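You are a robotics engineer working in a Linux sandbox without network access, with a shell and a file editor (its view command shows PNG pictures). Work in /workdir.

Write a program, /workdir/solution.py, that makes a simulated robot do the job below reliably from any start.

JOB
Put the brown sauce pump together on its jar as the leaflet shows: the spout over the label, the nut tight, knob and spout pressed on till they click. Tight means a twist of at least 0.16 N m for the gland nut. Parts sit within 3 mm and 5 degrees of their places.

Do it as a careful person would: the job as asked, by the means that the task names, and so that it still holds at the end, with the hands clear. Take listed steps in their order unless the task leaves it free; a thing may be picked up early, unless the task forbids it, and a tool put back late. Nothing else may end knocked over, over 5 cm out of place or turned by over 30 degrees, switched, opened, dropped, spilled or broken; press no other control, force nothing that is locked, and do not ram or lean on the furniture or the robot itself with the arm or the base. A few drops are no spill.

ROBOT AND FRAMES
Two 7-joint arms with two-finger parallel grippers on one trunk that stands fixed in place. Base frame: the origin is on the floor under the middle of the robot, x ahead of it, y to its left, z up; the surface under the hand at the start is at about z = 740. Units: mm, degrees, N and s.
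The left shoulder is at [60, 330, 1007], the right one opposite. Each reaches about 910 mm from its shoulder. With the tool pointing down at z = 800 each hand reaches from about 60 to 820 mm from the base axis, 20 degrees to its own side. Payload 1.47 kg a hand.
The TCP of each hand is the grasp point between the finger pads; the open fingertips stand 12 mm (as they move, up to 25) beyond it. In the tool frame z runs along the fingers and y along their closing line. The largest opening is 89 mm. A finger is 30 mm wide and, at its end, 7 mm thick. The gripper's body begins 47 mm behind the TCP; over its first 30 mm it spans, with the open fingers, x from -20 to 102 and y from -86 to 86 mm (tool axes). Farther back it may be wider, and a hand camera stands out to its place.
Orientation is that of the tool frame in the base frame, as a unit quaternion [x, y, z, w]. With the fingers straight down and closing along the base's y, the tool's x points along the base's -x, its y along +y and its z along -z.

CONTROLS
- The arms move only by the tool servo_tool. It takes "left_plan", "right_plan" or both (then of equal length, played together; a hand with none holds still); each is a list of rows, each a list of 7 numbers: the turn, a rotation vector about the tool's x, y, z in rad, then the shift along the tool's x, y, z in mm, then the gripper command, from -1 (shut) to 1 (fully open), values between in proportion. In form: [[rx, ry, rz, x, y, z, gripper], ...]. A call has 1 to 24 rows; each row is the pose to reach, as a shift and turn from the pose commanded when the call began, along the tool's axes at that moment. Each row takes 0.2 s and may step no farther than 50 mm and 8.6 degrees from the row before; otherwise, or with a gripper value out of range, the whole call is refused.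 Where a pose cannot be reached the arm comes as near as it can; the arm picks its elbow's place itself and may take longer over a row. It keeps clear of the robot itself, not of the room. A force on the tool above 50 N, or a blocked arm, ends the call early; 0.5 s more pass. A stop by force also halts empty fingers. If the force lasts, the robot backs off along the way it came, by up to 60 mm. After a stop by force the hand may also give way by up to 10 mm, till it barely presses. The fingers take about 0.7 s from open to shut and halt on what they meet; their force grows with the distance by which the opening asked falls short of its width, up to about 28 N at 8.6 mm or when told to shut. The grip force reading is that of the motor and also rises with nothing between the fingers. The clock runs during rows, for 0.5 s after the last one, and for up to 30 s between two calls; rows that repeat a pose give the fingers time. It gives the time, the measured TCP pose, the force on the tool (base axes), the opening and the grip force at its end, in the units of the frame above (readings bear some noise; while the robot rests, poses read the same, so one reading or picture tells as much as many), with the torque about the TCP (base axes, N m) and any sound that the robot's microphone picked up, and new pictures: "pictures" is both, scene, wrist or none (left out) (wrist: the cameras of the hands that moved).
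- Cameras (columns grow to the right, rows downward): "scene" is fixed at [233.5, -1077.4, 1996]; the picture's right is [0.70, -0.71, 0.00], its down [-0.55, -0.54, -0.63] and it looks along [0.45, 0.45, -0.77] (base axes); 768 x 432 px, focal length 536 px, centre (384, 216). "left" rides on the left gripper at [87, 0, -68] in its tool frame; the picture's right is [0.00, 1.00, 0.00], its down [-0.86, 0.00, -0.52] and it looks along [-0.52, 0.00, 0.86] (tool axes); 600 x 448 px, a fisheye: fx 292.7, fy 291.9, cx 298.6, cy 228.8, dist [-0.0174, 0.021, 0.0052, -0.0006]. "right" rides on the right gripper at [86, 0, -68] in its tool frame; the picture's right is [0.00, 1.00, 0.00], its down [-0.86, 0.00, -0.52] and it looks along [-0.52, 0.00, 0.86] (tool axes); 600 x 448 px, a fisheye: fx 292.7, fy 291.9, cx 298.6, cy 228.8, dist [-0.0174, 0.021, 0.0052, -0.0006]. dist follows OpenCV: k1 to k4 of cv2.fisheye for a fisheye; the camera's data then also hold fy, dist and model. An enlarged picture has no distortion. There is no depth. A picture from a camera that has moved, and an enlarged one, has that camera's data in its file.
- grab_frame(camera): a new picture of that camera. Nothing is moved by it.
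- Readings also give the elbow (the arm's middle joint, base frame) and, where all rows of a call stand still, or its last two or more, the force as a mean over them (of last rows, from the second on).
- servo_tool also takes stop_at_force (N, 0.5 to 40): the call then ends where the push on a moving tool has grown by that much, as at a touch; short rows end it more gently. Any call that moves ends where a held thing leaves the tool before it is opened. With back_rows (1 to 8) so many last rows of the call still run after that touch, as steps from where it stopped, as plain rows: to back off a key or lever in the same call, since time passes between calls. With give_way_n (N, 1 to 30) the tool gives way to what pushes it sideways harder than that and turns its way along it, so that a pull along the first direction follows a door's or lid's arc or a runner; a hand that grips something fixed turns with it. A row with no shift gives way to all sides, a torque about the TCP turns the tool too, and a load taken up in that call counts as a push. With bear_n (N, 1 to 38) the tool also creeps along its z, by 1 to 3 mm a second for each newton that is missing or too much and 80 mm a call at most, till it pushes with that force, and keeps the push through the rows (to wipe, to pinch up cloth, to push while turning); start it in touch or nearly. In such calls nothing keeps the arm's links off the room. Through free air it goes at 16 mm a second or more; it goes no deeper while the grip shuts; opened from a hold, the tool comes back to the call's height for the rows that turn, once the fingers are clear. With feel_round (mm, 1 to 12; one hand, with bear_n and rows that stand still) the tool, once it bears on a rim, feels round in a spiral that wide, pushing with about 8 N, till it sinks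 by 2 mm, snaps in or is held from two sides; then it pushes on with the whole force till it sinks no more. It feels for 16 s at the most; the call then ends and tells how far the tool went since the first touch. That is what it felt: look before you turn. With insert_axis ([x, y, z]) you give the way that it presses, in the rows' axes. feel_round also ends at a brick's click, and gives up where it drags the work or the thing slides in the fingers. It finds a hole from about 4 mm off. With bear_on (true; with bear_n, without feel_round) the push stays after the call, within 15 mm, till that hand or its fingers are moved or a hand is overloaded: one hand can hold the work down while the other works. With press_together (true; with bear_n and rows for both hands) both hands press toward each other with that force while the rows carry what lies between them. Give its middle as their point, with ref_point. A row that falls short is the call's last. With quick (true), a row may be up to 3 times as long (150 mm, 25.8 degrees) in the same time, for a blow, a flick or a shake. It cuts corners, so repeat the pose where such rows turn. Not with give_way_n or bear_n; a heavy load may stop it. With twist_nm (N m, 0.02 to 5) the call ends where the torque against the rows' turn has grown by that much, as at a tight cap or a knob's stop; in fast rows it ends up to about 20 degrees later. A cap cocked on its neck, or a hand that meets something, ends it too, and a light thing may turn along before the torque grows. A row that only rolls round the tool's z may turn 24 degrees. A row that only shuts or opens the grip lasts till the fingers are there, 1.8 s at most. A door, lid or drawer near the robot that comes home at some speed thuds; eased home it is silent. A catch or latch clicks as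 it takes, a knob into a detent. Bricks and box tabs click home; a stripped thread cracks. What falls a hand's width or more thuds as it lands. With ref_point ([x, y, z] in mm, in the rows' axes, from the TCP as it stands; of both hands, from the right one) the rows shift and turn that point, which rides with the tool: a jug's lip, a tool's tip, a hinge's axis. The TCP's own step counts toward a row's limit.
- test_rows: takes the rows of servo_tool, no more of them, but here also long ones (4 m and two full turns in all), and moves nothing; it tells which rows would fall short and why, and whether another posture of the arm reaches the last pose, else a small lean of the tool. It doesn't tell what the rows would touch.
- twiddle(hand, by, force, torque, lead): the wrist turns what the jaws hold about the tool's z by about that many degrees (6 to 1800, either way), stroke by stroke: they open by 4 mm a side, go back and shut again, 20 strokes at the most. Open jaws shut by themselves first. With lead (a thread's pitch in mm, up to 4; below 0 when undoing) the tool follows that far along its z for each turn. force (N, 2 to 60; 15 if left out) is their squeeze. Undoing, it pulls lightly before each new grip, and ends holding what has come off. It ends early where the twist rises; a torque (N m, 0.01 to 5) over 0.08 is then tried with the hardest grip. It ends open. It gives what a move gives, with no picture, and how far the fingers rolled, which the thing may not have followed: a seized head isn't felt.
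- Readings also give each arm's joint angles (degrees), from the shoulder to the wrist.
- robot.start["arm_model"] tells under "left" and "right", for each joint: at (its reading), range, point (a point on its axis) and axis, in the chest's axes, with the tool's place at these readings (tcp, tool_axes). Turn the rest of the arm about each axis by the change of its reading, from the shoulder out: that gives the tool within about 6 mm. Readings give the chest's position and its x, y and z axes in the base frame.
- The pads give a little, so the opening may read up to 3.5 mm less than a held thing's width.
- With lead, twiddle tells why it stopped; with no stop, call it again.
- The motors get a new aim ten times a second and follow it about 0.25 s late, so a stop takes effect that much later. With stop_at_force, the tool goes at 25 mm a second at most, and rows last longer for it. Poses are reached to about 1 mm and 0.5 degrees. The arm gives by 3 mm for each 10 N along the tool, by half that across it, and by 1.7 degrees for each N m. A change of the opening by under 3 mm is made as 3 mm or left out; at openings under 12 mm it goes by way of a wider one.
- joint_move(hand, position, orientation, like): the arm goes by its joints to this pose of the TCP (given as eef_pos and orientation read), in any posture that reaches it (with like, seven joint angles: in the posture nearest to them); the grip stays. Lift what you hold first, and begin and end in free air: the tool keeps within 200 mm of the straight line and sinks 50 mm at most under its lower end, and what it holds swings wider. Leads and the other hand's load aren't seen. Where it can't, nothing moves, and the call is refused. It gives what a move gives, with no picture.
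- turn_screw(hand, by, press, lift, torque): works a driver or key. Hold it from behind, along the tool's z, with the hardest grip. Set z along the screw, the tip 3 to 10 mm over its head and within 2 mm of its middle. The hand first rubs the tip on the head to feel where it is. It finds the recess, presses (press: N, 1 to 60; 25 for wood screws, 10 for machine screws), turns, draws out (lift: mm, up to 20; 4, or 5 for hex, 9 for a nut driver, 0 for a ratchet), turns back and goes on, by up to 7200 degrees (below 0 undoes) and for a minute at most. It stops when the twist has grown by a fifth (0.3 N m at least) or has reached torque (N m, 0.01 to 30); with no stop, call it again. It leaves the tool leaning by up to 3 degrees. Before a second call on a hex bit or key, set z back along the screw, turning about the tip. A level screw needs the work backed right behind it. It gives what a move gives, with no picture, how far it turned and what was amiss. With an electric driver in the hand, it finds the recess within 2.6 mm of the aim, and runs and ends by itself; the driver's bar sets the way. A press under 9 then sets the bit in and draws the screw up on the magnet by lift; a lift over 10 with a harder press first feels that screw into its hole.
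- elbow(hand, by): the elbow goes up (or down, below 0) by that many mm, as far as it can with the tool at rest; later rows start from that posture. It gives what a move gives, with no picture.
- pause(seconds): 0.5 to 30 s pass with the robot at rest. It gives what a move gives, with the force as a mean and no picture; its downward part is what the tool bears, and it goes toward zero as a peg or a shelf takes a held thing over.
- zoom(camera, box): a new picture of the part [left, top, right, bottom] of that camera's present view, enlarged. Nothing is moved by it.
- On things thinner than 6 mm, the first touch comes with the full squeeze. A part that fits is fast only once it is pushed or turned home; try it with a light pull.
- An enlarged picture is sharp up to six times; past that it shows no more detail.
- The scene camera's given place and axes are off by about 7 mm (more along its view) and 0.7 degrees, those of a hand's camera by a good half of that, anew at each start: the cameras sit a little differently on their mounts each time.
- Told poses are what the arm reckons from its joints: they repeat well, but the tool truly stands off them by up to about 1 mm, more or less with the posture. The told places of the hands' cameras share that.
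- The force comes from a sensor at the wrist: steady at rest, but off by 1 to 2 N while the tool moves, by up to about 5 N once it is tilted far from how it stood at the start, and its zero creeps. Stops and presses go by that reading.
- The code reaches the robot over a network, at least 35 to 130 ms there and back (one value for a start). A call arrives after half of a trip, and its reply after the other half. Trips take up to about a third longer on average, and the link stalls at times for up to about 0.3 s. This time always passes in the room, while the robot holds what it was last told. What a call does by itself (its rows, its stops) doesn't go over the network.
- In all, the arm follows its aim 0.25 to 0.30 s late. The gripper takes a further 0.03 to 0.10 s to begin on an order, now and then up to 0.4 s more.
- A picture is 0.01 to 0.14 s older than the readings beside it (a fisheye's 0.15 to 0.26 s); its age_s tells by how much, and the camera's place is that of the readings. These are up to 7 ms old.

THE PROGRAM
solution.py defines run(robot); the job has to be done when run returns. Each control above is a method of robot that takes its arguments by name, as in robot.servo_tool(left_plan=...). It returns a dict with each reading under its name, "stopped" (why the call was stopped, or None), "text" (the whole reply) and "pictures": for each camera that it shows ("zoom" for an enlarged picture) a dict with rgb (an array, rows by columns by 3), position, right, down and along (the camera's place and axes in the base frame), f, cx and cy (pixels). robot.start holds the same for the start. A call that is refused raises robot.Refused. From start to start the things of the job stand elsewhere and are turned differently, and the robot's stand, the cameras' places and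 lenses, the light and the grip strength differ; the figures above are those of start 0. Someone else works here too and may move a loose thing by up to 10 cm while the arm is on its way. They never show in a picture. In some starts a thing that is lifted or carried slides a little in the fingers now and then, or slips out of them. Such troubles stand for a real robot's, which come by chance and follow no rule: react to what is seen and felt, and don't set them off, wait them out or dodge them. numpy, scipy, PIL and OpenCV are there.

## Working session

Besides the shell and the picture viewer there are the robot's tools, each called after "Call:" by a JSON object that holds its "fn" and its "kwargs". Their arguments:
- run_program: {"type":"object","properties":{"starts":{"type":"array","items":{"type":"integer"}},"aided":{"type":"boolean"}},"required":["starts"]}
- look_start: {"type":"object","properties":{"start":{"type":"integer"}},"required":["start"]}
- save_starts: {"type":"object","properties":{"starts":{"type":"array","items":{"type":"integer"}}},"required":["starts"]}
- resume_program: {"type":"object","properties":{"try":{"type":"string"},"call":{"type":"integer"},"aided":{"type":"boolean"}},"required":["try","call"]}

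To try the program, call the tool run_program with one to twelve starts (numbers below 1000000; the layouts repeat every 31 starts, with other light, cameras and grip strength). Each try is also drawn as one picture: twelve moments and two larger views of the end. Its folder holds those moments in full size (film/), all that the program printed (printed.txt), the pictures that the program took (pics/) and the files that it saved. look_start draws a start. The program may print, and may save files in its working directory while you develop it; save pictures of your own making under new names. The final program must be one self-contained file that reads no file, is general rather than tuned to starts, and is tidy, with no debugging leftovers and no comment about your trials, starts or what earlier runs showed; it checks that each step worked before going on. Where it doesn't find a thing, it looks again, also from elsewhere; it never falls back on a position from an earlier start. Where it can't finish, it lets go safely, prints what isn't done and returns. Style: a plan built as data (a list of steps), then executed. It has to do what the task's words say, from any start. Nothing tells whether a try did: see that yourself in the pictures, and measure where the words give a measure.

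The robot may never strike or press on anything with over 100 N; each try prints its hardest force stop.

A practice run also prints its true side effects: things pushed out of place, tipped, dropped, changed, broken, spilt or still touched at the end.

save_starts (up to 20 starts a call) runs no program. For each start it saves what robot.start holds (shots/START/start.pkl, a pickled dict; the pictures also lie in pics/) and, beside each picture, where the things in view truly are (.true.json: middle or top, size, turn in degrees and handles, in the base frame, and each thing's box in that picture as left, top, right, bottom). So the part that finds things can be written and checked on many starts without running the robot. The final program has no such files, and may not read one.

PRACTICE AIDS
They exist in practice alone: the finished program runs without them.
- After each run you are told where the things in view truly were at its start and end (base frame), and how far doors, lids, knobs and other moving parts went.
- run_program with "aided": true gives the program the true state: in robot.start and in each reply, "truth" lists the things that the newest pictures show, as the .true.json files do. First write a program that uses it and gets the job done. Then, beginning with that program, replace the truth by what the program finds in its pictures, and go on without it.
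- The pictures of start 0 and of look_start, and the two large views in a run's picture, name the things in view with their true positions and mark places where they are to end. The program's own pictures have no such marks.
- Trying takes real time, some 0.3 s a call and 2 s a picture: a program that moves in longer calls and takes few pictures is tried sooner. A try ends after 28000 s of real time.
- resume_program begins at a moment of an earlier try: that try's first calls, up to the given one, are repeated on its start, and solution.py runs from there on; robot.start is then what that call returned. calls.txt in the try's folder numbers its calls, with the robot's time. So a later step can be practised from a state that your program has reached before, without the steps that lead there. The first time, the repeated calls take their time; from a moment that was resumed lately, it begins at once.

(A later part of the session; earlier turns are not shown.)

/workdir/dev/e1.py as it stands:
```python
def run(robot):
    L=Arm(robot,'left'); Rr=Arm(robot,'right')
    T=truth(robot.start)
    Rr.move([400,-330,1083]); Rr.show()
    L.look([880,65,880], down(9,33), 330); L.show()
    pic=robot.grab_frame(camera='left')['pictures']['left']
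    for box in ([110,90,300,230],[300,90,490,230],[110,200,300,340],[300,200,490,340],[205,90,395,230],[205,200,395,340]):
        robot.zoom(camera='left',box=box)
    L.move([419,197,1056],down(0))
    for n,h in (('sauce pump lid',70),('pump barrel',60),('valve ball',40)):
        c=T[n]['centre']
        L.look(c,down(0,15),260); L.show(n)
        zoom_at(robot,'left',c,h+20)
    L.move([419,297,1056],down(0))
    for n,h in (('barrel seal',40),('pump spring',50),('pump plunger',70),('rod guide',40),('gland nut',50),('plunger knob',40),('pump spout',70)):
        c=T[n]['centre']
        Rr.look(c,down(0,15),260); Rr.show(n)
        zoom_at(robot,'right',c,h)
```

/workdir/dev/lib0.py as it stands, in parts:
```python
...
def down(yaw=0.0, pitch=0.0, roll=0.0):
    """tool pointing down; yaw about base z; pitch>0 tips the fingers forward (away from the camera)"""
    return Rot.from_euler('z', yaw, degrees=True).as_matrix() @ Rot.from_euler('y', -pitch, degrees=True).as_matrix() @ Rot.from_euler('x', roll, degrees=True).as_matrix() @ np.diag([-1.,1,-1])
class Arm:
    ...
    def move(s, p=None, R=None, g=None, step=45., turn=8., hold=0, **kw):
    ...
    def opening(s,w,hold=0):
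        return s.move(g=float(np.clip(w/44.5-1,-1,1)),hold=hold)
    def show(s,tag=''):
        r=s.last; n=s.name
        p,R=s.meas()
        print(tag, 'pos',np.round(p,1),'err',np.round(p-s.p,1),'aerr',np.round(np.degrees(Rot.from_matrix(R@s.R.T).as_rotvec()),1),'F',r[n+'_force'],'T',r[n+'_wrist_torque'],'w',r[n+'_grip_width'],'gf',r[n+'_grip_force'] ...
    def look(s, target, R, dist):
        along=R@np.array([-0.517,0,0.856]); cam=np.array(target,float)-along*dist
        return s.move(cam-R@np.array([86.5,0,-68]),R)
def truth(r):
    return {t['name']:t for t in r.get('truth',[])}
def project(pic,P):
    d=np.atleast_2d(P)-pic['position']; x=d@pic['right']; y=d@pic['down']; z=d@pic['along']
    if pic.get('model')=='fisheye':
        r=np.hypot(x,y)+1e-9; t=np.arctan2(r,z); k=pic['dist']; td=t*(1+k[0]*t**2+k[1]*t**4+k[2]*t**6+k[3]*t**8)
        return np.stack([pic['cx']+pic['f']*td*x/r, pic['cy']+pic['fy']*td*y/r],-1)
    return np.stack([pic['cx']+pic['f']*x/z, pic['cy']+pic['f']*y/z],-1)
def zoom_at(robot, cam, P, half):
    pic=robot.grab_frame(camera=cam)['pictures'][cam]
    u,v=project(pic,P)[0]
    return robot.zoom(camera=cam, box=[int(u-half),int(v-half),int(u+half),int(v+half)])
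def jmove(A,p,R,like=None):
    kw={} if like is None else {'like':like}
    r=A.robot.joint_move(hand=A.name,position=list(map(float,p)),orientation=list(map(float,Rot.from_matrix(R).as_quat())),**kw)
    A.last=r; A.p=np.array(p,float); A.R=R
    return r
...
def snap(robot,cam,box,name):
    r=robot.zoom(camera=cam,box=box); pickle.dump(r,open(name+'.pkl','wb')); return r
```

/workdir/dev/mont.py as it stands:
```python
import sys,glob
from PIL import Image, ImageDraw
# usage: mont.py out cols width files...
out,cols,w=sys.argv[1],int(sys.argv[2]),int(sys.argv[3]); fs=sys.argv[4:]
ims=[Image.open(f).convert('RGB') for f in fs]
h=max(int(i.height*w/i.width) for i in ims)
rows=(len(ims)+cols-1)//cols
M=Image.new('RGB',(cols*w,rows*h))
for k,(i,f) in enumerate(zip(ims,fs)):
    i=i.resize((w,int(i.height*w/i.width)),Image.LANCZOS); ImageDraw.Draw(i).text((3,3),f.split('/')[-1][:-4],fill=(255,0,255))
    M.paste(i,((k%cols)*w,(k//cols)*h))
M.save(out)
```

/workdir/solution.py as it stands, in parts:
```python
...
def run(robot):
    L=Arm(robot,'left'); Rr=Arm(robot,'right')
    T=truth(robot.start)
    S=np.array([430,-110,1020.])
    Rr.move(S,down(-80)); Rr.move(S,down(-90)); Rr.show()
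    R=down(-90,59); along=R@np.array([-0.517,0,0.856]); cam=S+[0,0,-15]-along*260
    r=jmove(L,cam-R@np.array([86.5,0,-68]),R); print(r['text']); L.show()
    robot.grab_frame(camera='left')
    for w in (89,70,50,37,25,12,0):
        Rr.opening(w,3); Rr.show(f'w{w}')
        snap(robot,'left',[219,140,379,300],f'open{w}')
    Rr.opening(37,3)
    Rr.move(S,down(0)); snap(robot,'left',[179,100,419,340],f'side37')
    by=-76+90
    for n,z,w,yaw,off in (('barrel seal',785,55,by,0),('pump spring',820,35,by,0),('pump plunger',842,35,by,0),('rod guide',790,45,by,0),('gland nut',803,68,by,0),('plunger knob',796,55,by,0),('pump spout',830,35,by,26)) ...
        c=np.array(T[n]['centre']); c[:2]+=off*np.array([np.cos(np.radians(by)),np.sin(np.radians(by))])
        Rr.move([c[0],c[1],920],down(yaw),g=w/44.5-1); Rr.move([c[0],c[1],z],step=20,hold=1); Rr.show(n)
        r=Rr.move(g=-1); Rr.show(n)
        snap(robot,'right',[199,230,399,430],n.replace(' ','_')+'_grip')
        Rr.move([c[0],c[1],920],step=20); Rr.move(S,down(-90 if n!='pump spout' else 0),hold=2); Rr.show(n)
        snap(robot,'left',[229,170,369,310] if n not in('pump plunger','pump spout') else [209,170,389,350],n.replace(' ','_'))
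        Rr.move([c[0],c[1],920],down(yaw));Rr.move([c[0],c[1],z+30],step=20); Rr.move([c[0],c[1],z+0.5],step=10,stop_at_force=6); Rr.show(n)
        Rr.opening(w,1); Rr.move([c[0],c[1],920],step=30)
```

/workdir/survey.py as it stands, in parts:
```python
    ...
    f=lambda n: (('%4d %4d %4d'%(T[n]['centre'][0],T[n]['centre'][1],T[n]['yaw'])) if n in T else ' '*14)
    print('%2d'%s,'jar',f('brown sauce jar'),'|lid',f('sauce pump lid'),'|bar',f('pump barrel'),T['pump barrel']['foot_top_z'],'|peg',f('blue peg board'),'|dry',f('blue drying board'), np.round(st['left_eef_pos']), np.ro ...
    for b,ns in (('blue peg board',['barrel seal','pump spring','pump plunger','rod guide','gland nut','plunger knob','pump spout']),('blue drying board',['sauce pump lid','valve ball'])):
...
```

View /workdir/pics/a.png

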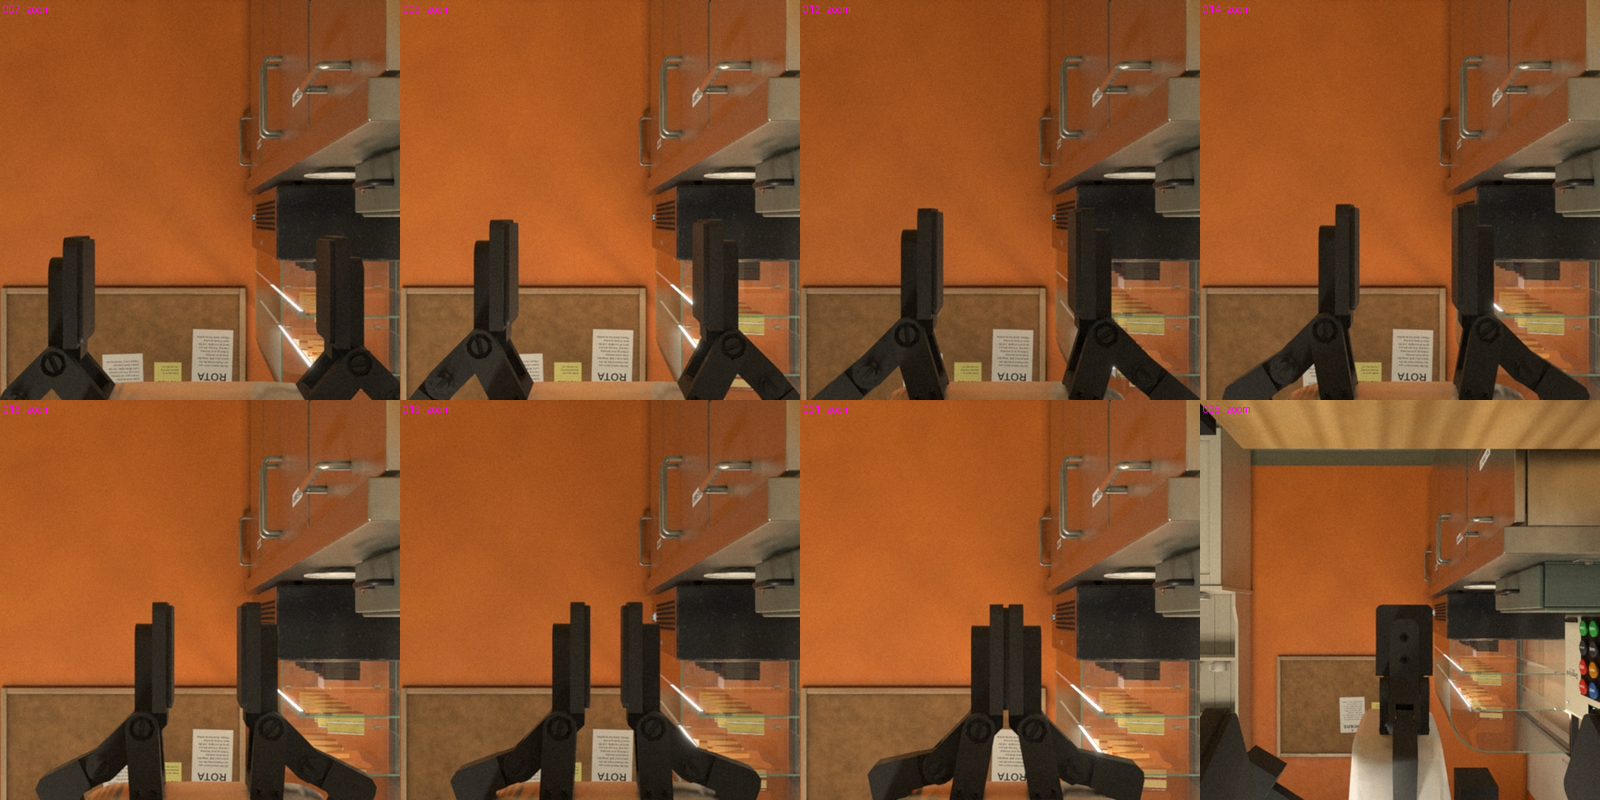

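View /workdir/pics/b.png

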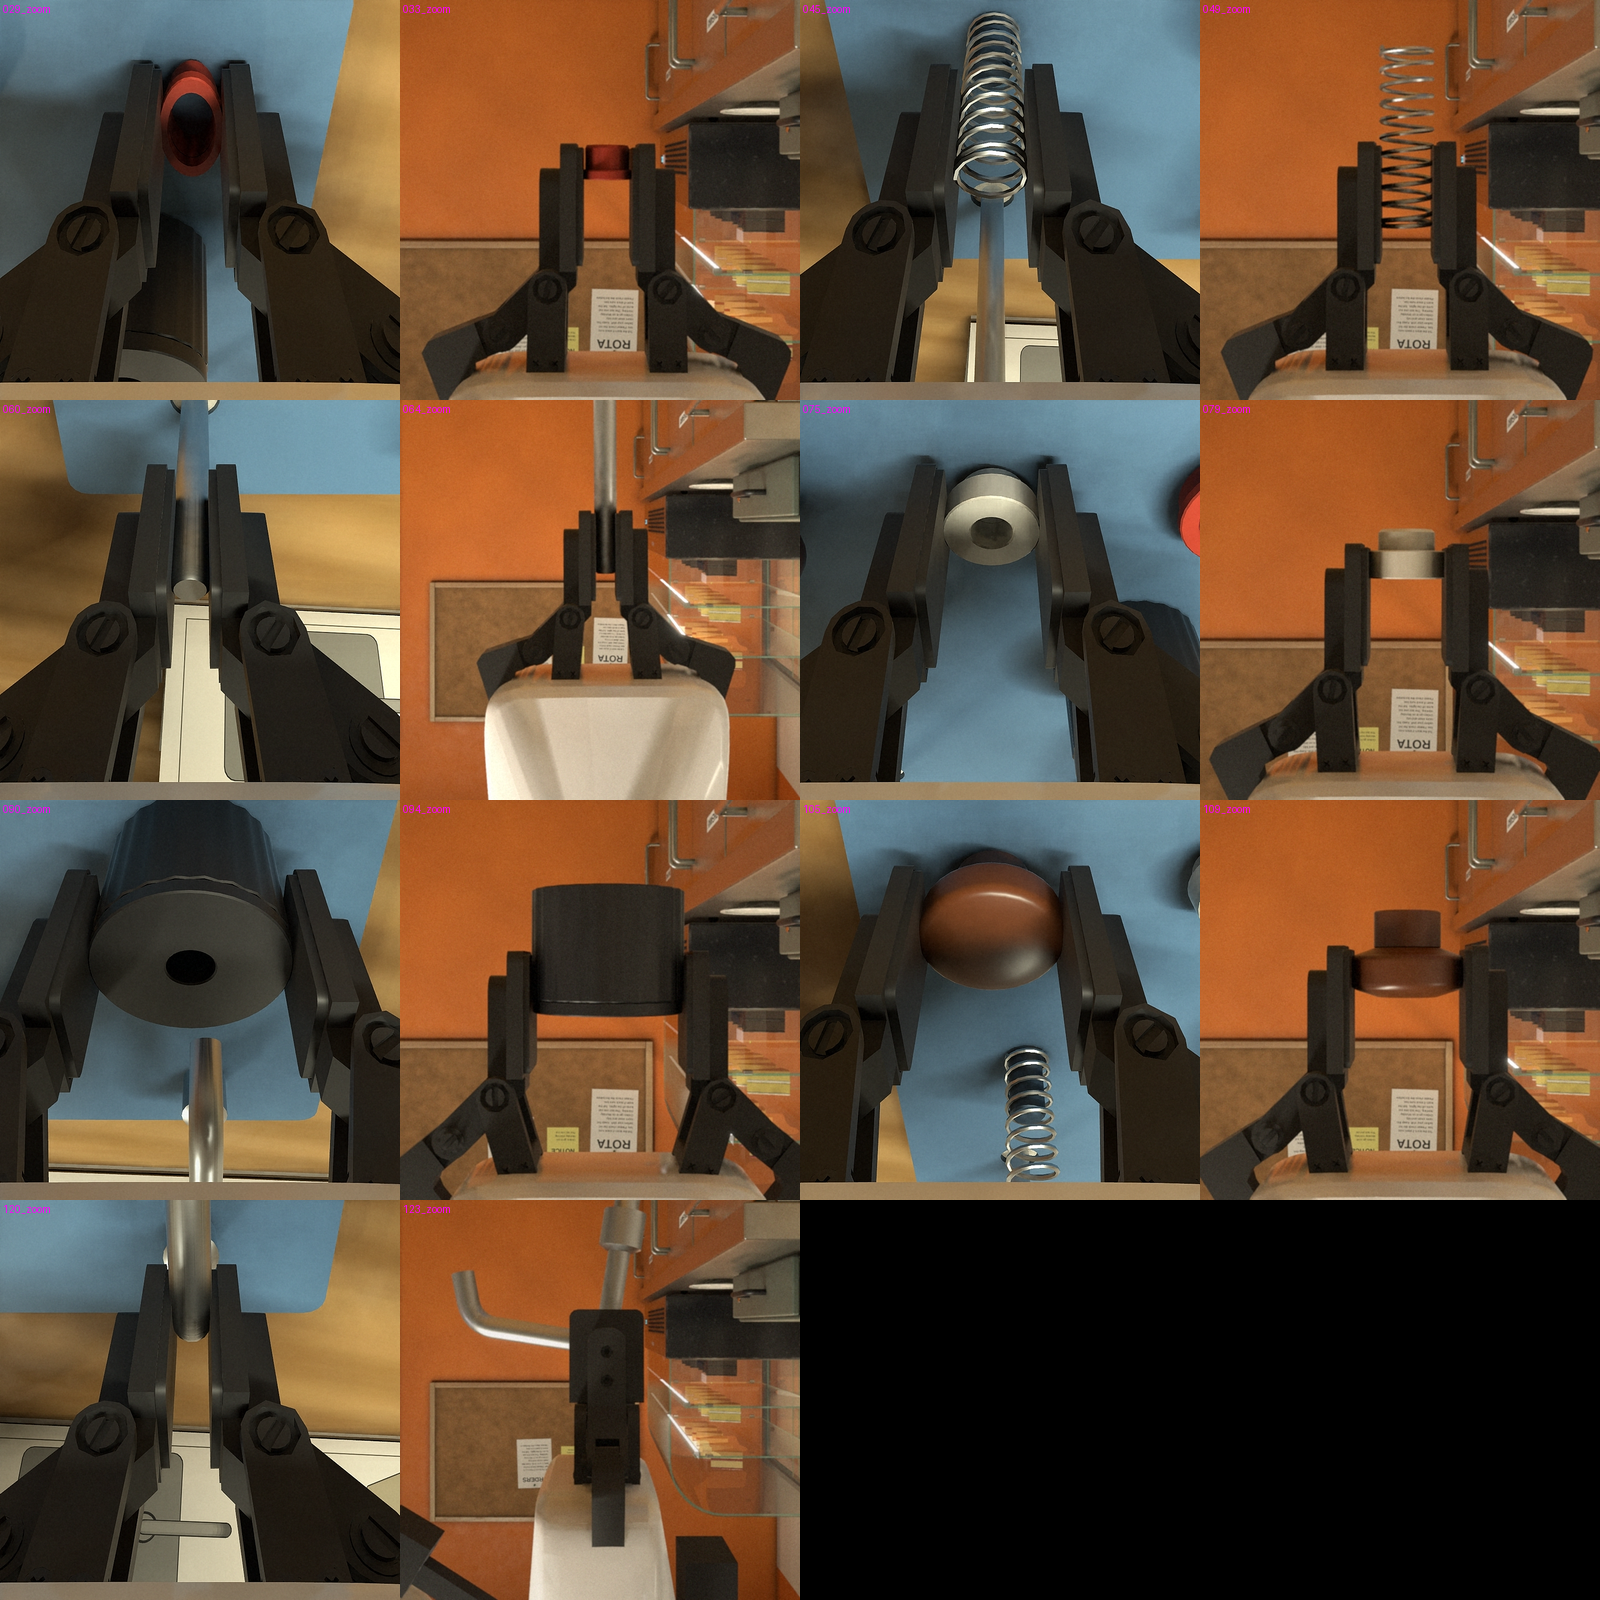

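```bash
cd /workdir; cat > dev/rect.py <<'EOF'
import sys; sys.path.insert(0,'/workdir/dev')
from lib0 import *
import json
def loadpic(path):
    if path.endswith('.pkl'):
        r=pickle.load(open(path,'rb')); return list(r['pictures'].values())[0]
    c=json.load(open(path[:-4]+'.json')); c={k:(np.array(v) if isinstance(v,list) else v) for k,v in c.items()}
    c['rgb']=cv2.imread(path)[:,:,::-1].copy(); return c
def rect(pic,o,ex,ey,xr,yr,s=8,grid=5,gamma=0.7):
    xs=np.arange(xr[0],xr[1],1/s); ys=np.arange(yr[1],yr[0],-1/s)
    X,Y=np.meshgrid(xs,ys); P=np.array(o,float)+X[...,None]*np.array(ex,float)+Y[...,None]*np.array(ey,float)
    uv=project(pic,P.reshape(-1,3)).reshape(*X.shape,2).astype(np.float32)-0.5
    im=cv2.remap(pic['rgb'],uv[...,0],uv[...,1],cv2.INTER_CUBIC)
    im=(255*(im/255.)**gamma).astype(np.uint8)
    ov=im.copy()
    for x in range(int(np.ceil(xr[0]/grid))*grid,int(xr[1]),grid):
        u=int((x-xr[0])*s); cv2.line(ov,(u,0),(u,im.shape[0]),(0,255,255),1)
    for y in range(int(np.ceil(yr[0]/grid))*grid,int(yr[1]),grid):
        v=int((yr[1]-y)*s); cv2.line(ov,(0,v),(im.shape[1],v),(0,255,255),1)
    im=cv2.addWeighted(im,0.75,ov,0.25,0)
    for x in range(int(np.ceil(xr[0]/10))*10,int(xr[1]),10): cv2.putText(im,str(x),(int((x-xr[0])*s),12),0,0.4,(255,255,0),1)
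    for y in range(int(np.ceil(yr[0]/10))*10,int(yr[1]),10): cv2.putText(im,str(y),(0,int((yr[1]-y)*s)),0,0.4,(255,255,0),1)
    return im
def save(name,ims,cols=3):
    h=max(i.shape[0] for i in ims); w=max(i.shape[1] for i in ims); rows=(len(ims)+cols-1)//cols
    M=np.zeros((rows*h,cols*w,3),np.uint8)
    for k,i in enumerate(ims): M[(k//cols)*h:(k//cols)*h+i.shape[0],(k%cols)*w:(k%cols)*w+i.shape[1]]=i
    cv2.imwrite(name,M[:,:,::-1])
EOF
cat > dev/e3.py <<'EOF'
def run(robot):
    L=Arm(robot,'left'); Rr=Arm(robot,'right')
    T=truth(robot.start)
    def side(A,B,S,yaw,tag,dz=-50,box=[209,134,389,314],pitch=59):
        R=down(yaw,pitch); along=R@np.array([-0.517,0,0.856]); cam=S+[0,0,dz]-along*270
        jmove(B,cam-R@np.array([86.5,0,-68]),R); snap(robot,B.name,box,tag)
    S=np.array([430,-110,1060.])
    by=-76+90
    for n,z,w,yaw,off in (('pump plunger',858,35,by,0),('pump spout',830,35,by,26),('barrel seal',788,55,by,0)):
        c=np.array(T[n]['centre']); c[:2]+=off*np.array([np.cos(np.radians(by)),np.sin(np.radians(by))])
        Rr.move([c[0],c[1],920],down(yaw),g=w/44.5-1); Rr.move([c[0],c[1],z],step=20,hold=1)
        if n=='barrel seal':
            r=Rr.opening(33,2); Rr.show(n); snap(robot,'right',[199,230,399,430],'seal_grip')
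        else: r=Rr.move(g=-1)
        Rr.move([c[0],c[1],920],step=20); Rr.move(S,down(-90 if n!='pump spout' else 0),hold=2); Rr.show(n)
        side(Rr,L,S,-90,n.replace(' ','_'),dz=-60 if n!='barrel seal' else -25)
        Rr.move([c[0],c[1],920],down(yaw));Rr.move([c[0],c[1],z+30],step=20); Rr.move([c[0],c[1],z+0.5],step=10,stop_at_force=6)
        Rr.opening(w,1); Rr.move([c[0],c[1],920],step=30)
    Rr.move([400,-300,1080],down(0),g=1)
    jmove(L,[420,300,1050],down(0),like=robot.start['left_joint angles'])
    S=np.array([430,110,1060.])
    for n,z,w,yaw,off in (('pump barrel',870,50,0,0),('sauce pump lid',798,60,0,22)):
        c=np.array(T[n]['centre']); c[0]+=off; c[1]-=off*0.035
        if n=='sauce pump lid':
            L.look([c[0]-22,c[1],768],down(0,-25),200); snap(robot,'left',[179,104,419,344],'lid_top')
        L.move([c[0],c[1],950],down(yaw),g=w/44.5-1); L.move([c[0],c[1],z],step=20,hold=1)
        r=L.move(g=-1); L.show(n); snap(robot,'left',[179,130,419,370],n.replace(' ','_')+'_grip')
        L.move([c[0],c[1],950],step=20); L.move(S,down(0 if off else 90),hold=2); L.show(n)
        side(L,Rr,S,90,n.replace(' ','_'),dz=-70 if not off else -30)
        if off: side(L,Rr,S,90,'lid_below',dz=-30,pitch=85)
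        L.move([c[0],c[1],950],down(yaw));L.move([c[0],c[1],z+30],step=20); L.move([c[0],c[1],z+0.5],step=10,stop_at_force=6)
        L.opening(w,1); L.move([c[0],c[1],950],step=30)
    jmove(Rr,[400,-300,1080],down(0),like=robot.start['right_joint angles'])
    c=np.array(T['brown sauce jar']['centre'])
    L.move(g=1);L.look([c[0],c[1],835],down(45,-25),200); snap(robot,'left',[179,104,419,344],'jar_top')
    # wall grip on a long side
    a=np.radians(135); p=c[:2]-50.5*np.array([np.cos(a),np.sin(a)])
    L.move([*p,900],down(45),g=30/44.5-1); L.move([*p,835],step=20,hold=1); L.move(g=-1); L.show('jar'); 
    L.move([*p,845],step=5,hold=4); L.show('jar lifted')
    L.move([400,100,845],step=25,hold=2); L.show('jar')
    L.move([400,100,845],down(0),hold=2); L.show('jar');snap(robot,'left',[179,130,419,370],'jar_grip')
    L.move([400,100,835],step=5,hold=2); L.show('jar'); L.opening(30,1); L.move([400,100,950])
EOF
cat dev/lib0.py dev/e3.py > solution.py
```

```text
(no output)
```

Call:
{"fn": "run_program", "kwargs": {"starts": [0], "aided": true}}

```text
start 0: the program ran to its end; ended at 150 s after 83 calls; force stops 0; side effects: none; picture: runs/005_start0/film.png
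truly, at the start (base frame, mm): brown sauce jar middle [571.0, 136.0, 787.0], turned 135.0 degrees; sauce pump lid middle [647.0, 371.0, 774.0], turned -92.0 degrees; barrel seal middle [467.0, -86.0, 765.0], turned -76.0 degrees; pump barrel middle [448.0, 404.0, 797.0], turned 165.0 degrees; valve ball middle [511.0, 345.0, 774.0], turned -92.0 degrees; pump spring middle [594.0, -183.0, 790.0], turned -76.0 degrees; pump plunger middle [682.0, -162.0, 795.0], turned -76.0 degrees; rod guide middle [484.0, -154.0, 768.0], turned -76.0 degrees; gland nut middle [545.0, -87.0, 780.0], turned -76.0 degrees; plunger knob middle [505.0, -219.0, 774.0], turned -76.0 degrees; pump spout middle [630.0, -61.0, 784.0], turned -76.0 degrees; blue peg board middle [581.0, -130.0, 761.0], turned -76.0 degrees; blue drying board middle [602.0, 392.0, 754.0], turned -92.0 degrees
truly, at the end (base frame, mm): brown sauce jar middle [395.0, 151.0, 787.0], turned 90.0 degrees; sauce pump lid middle [646.0, 373.0, 774.0], turned -91.0 degrees; barrel seal middle [465.0, -86.0, 765.0], turned -76.0 degrees; pump barrel middle [448.0, 404.0, 797.0], turned 165.0 degrees; valve ball middle [511.0, 345.0, 774.0], turned -92.0 degrees; pump spring middle [594.0, -183.0, 790.0], turned -76.0 degrees; pump plunger middle [682.0, -162.0, 795.0], turned -85.0 degrees; rod guide middle [484.0, -154.0, 768.0], turned -76.0 degrees; gland nut middle [545.0, -87.0, 780.0], turned -76.0 degrees; plunger knob middle [505.0, -219.0, 774.0], turned -76.0 degrees; pump spout middle [621.0, -63.0, 772.0], turned -76.0 degrees; blue peg board middle [581.0, -130.0, 761.0], turned -76.0 degrees; blue drying board middle [602.0, 392.0, 754.0], turned -92.0 degrees
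0.1 -109.9 1060. ] err [0.1 0.1 0. ] aerr [0.2 0.  0.1] F [0.0, -0.1, -0.7] T [0.01, 0.0, -0.01] w 10.0 gf 28.0 stop None j [18.6, -9.7, 11.0, 111.9, 2.0, 77.6, -61.0]
pump spout pos [ 430.1 -110.4 1059.8] err [ 0.1 -0.4 -0.2] aerr [-0.1  0.1  0.2] F [0.5, 0.3, -0.3] T [-0.05, 0.08, -0.01] w 10.0 gf 27.8 stop None j [12.8, -9.9, 16.3, 111.8, 2.8, 77.8, -151.9]
barrel seal pos [467.3 -86.2 786.2] err [ 0.3 -0.2 -1.8] aerr [ 0.1 -0.2 -0.1] F [-0.1, 0.2, 0.3] T [-0.06, 0.02, 0.01] w 33.2 gf 1.0 stop None j [11.0, 18.8, 19.8, 127.4, -10.8, 35.1, -155.3]
barrel seal pos [ 430.3 -110.8 1058.4] err [ 0.3 -0.8 -1.6] aerr [ 0.1 -0.2 -0. ] F [0.4, 0.2, -0.1] T [-0.04, 0.05, -0.01] w 32.8 gf 0.0 stop None j [4.7, -10.8, 23.5, 112.5, 4.3, 77.2, -63.1]
pump barrel pos [447.7 404.2 870.1] err [-0.3  0.2  0.1] aerr [0.  0.1 0.1] F [0.1, 0.8, 0.7] T [-0.08, 0.01, 0.01] w 24.8 gf 27.9 stop None j [58.2, -15.8, -68.2, 140.2, -20.0, 47.7, -175.4]
pump barrel pos [ 429.6  109.6 1060.2] err [-0.4 -0.4  0.2] aerr [ 0.2 -0.  -0.1] F [0.2, 0.2, -0.6] T [-0.04, 0.03, 0.0] w 24.8 gf 28.3 stop None j [53.0, -10.2, -20.2, 111.8, -3.7, 77.8, -56.1]
sauce pump lid pos [659.1 371.7 800.2] err [-9.9  1.5  2.2] aerr [-0.1 -0.9  0.1] F [0.0, 0.0, 0.0] T [-0.06, -0.05, 0.04] w 40.0 gf 27.8 stop None j [131.6, -55.1, -120.2, 92.6, -52.3, 63.1, -154.3]
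sauce pump lid pos [ 416.7  111.  1058.1] err [-13.3   1.   -1.9] aerr [-0.2 -1.   0.1] F [-0.4, 0.5, -2.5] T [-0.08, -0.09, 0.01] w 40.0 gf 27.6 stop None j [100.8, -26.5, -56.1, 114.5, -22.6, 80.9, -128.7]
jar pos [597.4  99.8 837.3] err [-9.3 -0.5  2.3] aerr [-0.2 -1.1 -0.1] F [2.0, -2.9, 0.0] T [0.01, -0.26, -0.03] w 4.8 gf 26.9 stop None j [160.5, -42.9, -126.4, 97.5, -39.9, 59.4, -87.4]
jar lifted pos [597.1 102.3 843.8] err [-9.6  2.  -1.2] aerr [-0.6 -1.2  0. ] F [-0.2, -0.2, -9.1] T [-0.32, -0.32, 0.0] w 5.2 gf 27.2 stop None j [159.3, -42.1, -125.4, 98.1, -39.5, 59.4, -87.6]
jar pos [390.2 101.6 842.8] err [-9.8  1.6 -2.2] aerr [-0.3 -1.   0. ] F [-0.2, 0.3, -9.9] T [-0.39, -0.23, 0.01] w 5.2 gf 27.0 stop None j [116.9, -13.4, -82.4, 141.4, -20.9, 41.3, -84.4]
jar pos [390.  101.1 843.3] err [-10.    1.1  -1.7] aerr [ 0.  -1.   0.3] F [0.2, 0.1, -8.4] T [-0.45, 0.06, 0.0] w 5.2 gf 27.0 stop None j [121.3, -23.2, -86.0, 140.1, -33.9, 46.0, -119.4]
jar pos [390.3  99.6 836.5] err [-9.7 -0.4  1.5] aerr [ 0.5 -0.8  0.2] F [0.0, -2.9, -2.5] T [-0.24, -0.17, -0.03] w 4.8 gf 26.9 stop None j [124.7, -22.4, -89.4, 139.9, -33.8, 45.2, -119.3]
```

```bash
cd /workdir; cat > dev/v1.py <<'EOF'
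from rect import *
def side(run,name,hand,xr,yr,s=7):
    r=pickle.load(open(f'/workdir/runs/{run}/{name}.pkl','rb')); pic=r['pictures']['zoom']
    return rect(pic,r[hand+'_eef_pos'],[1,0,0],[0,0,1],xr,yr,s)
save('/workdir/pics/a.png',[side('005_start0','pump_plunger','right',(-25,25),(-125,0)),side('005_start0','pump_barrel','left',(-25,25),(-135,-10))],2)
a=cv2.imread('/workdir/pics/a.png')[:,:,::-1]
save('/workdir/pics/a.png',[a,side('005_start0','pump_spout','right',(-85,25),(-110,15))],2)
save('/workdir/pics/b.png',[side('005_start0','barrel_seal','right',(-30,30),(-50,0),8),side('004_start0','rod_guide','right',(-30,30),(-50,0),8),side('004_start0','plunger_knob','right',(-30,30),(-50,0),8)],3)
a=cv2.imread('/workdir/pics/b.png')[:,:,::-1]
save('/workdir/pics/b.png',[a,side('005_start0','sauce_pump_lid','left',(-95,80),(-50,0),8)],1)
EOF
cd dev; python3 v1.py; cd ..; z=(runs/005_start0/pics/*zoom.png); python3 dev/mont.py pics/c.png 4 380 ${z[2]} ${z[4]} ${z[6]} ${z[7]} ${z[8]} ${z[9]} ${z[10]} ${z[11]}; grep -a -o '"text.*' runs/005_start0/calls.txt | head -3; python3 -c "
import pickle
print(pickle.load(open('runs/005_start0/lid_top.pkl','rb')).keys())"
```

```text
dict_keys(['stopped', 'text', '2.19 times; it has an f, cx and cy of its own', 'truth', 'pictures'])Traceback (most recent call last):
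  File "/workdir/dev/v1.py", line 5, in <module>
    save('/workdir/pics/a.png',[side('005_start0','pump_plunger','right',(-25,25),(-125,0)),side('005_start0','pump_barrel','left',(-25,25),(-135,-10))],2)
                                ~~~~^^^^^^^^^^^^^^^^^^^^^^^^^^^^^^^^^^^^^^^^^^^^^^^^^^^^^^^
  File "/workdir/dev/v1.py", line 4, in side
    return rect(pic,r[hand+'_eef_pos'],[1,0,0],[0,0,1],xr,yr,s)
                    ~^^^^^^^^^^^^^^^^^
KeyError: 'right_eef_pos'
```

View /workdir/pics/a.png

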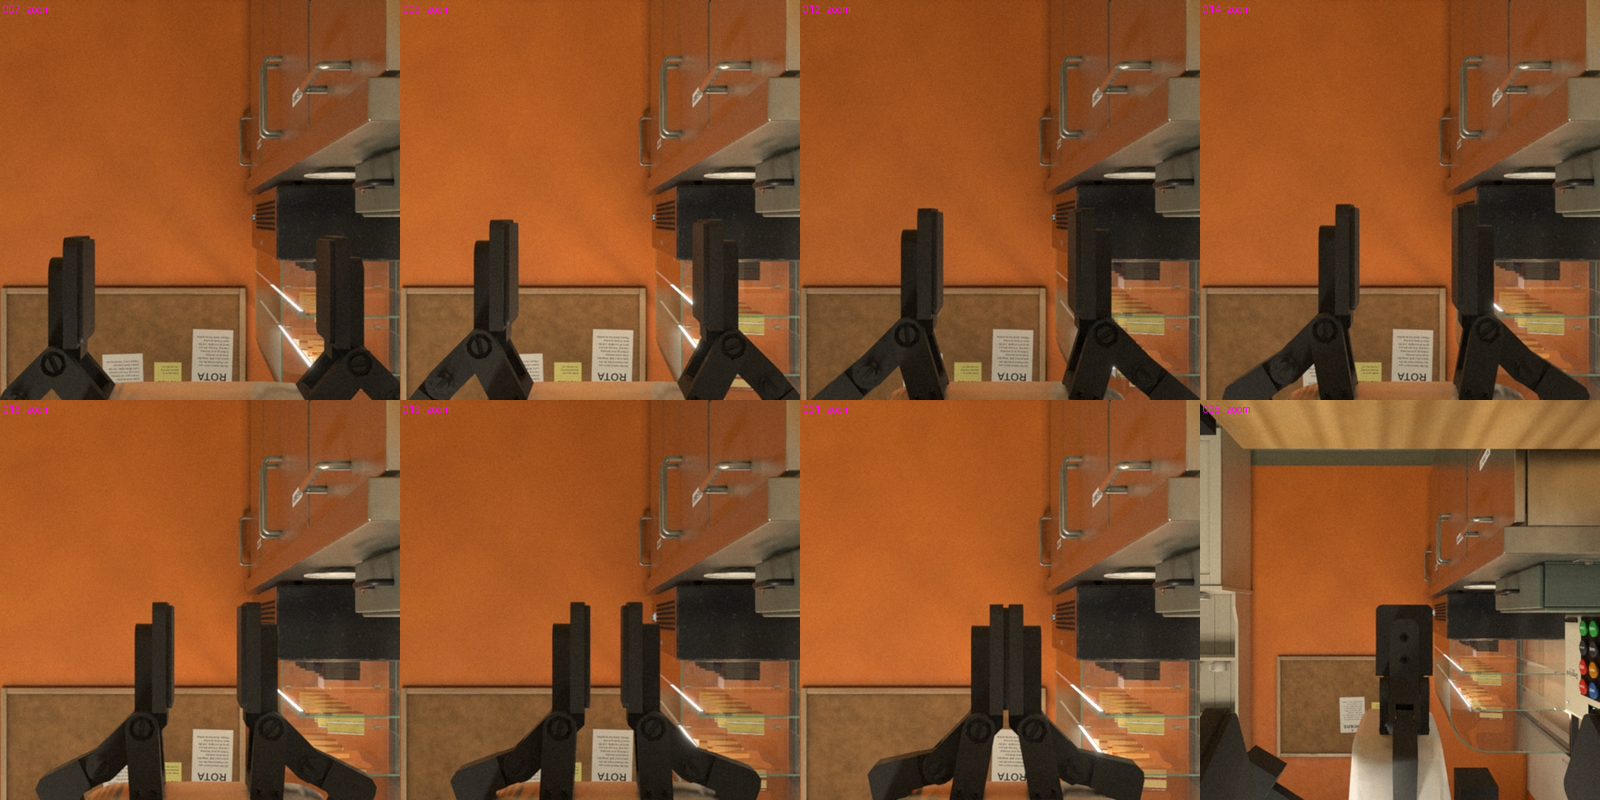

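View /workdir/pics/b.png

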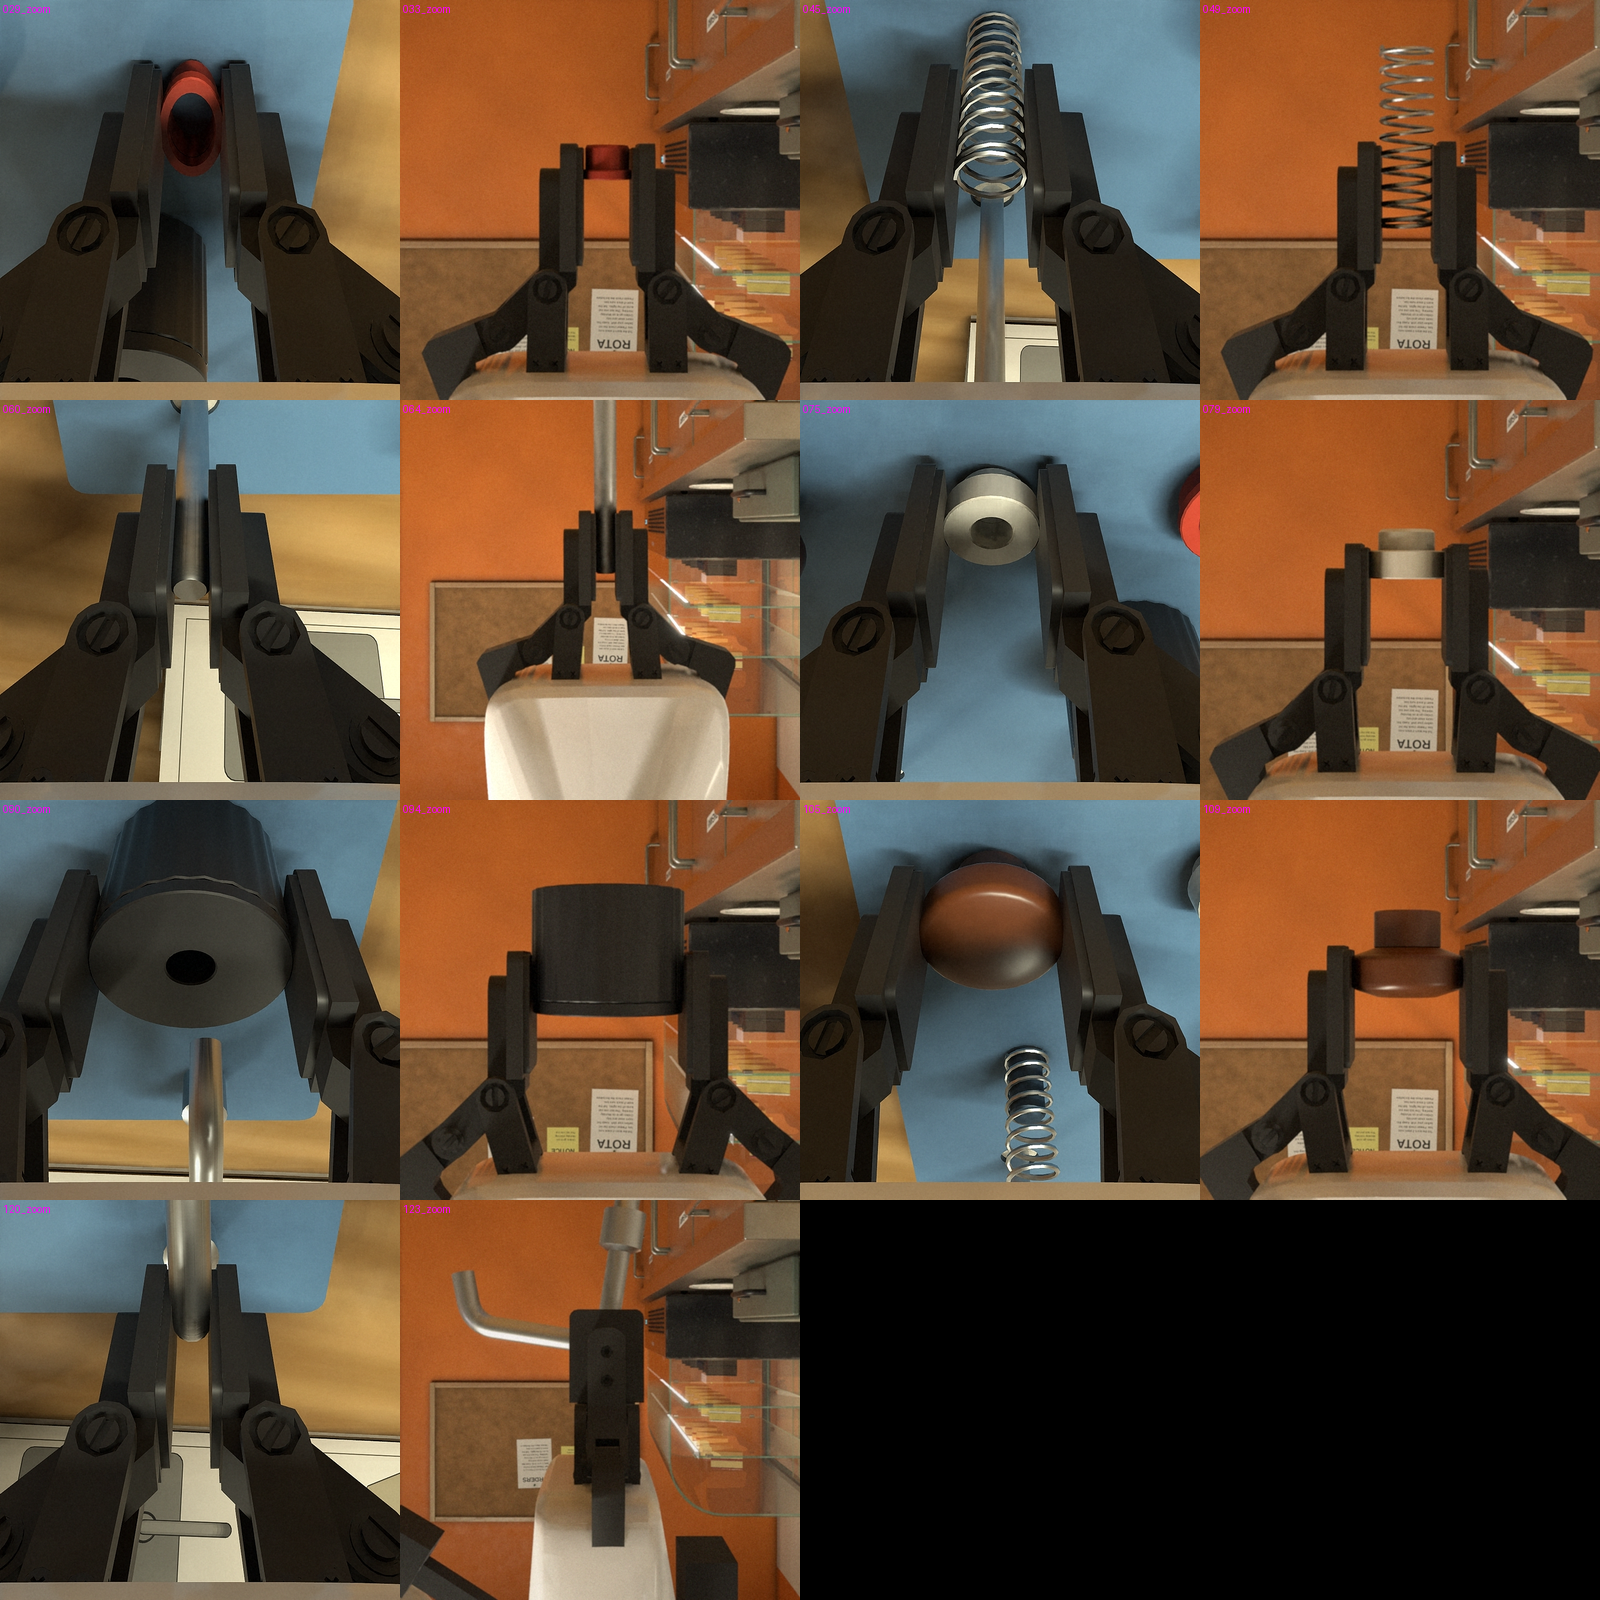

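View /workdir/pics/c.png

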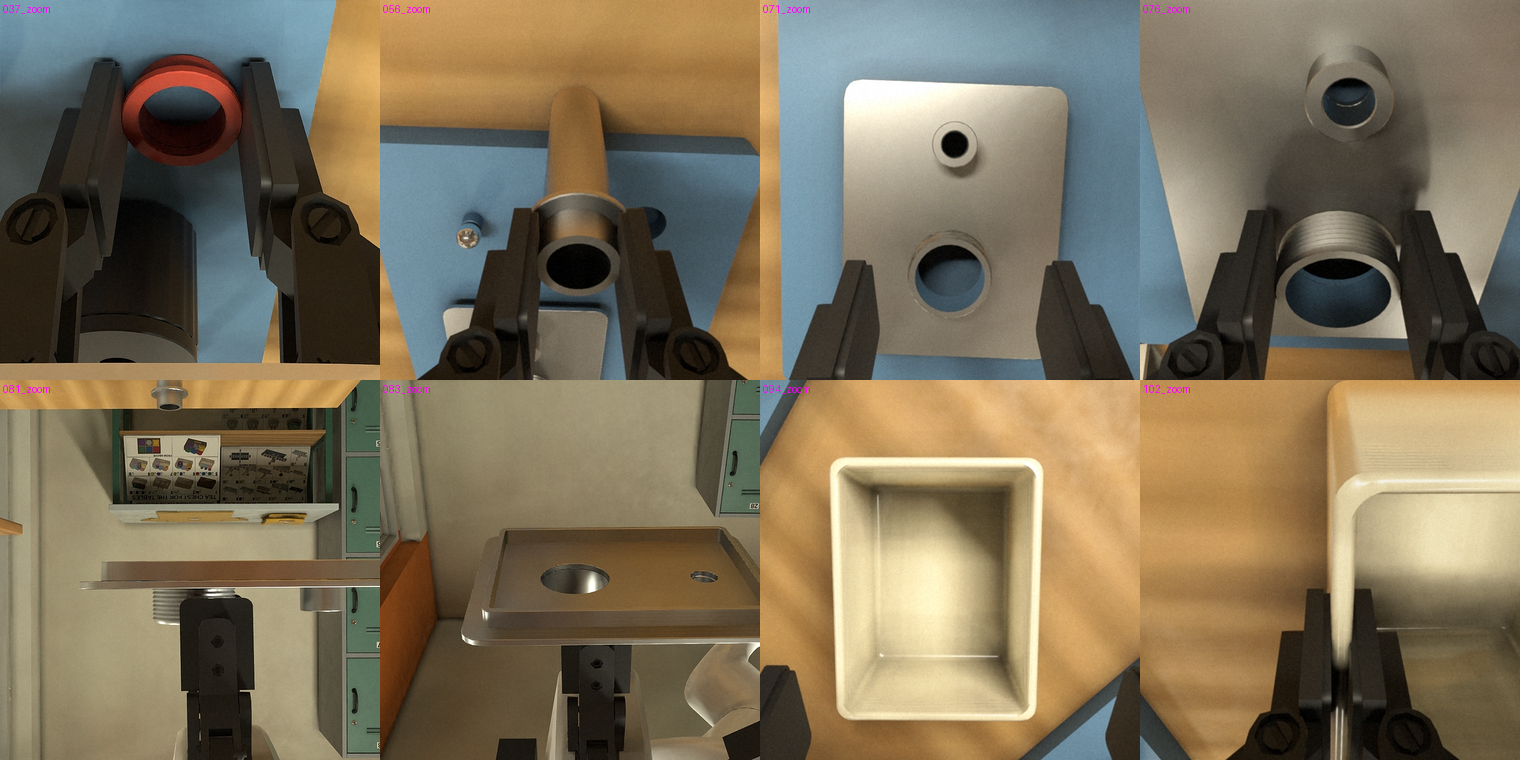

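```bash
cd /workdir; cat > dev/v1.py <<'EOF'
from rect import *
def side(run,name,S,xr,yr,s=6):
    r=pickle.load(open(f'/workdir/runs/{run}/{name}.pkl','rb')); pic=r['pictures']['zoom']
    return rect(pic,S,[1,0,0],[0,0,1],xr,yr,s)
A=[430,-110,1060];B=[430,-110,1020]
a=np.hstack([side('005_start0','pump_plunger',A,(-20,20),(-125,0)),side('005_start0','pump_barrel',[430,110,1060],(-25,25),(-135,-10)),side('005_start0','pump_spout',A,(-85,25),(-110,15)),side('004_start0','pump_spring',B,(-15,15),(-110,15))])
b=np.hstack([side('005_start0','barrel_seal',A,(-25,25),(-45,-5)),side('004_start0','rod_guide',B,(-20,20),(-45,-5)),side('004_start0','plunger_knob',B,(-25,25),(-45,-5)),side('005_start0','sauce_pump_lid',[416.7,111,1058],(-20,70),(-45,-5))])
M=np.zeros((a.shape[0]+b.shape[0],max(a.shape[1],b.shape[1]),3),np.uint8);M[:a.shape[0],:a.shape[1]]=a;M[a.shape[0]:,:b.shape[1]]=b
cv2.imwrite('/workdir/pics/a.png',M[:,:,::-1])
EOF
cd dev; python3 v1.py && echo ok
```

```text
ok
```

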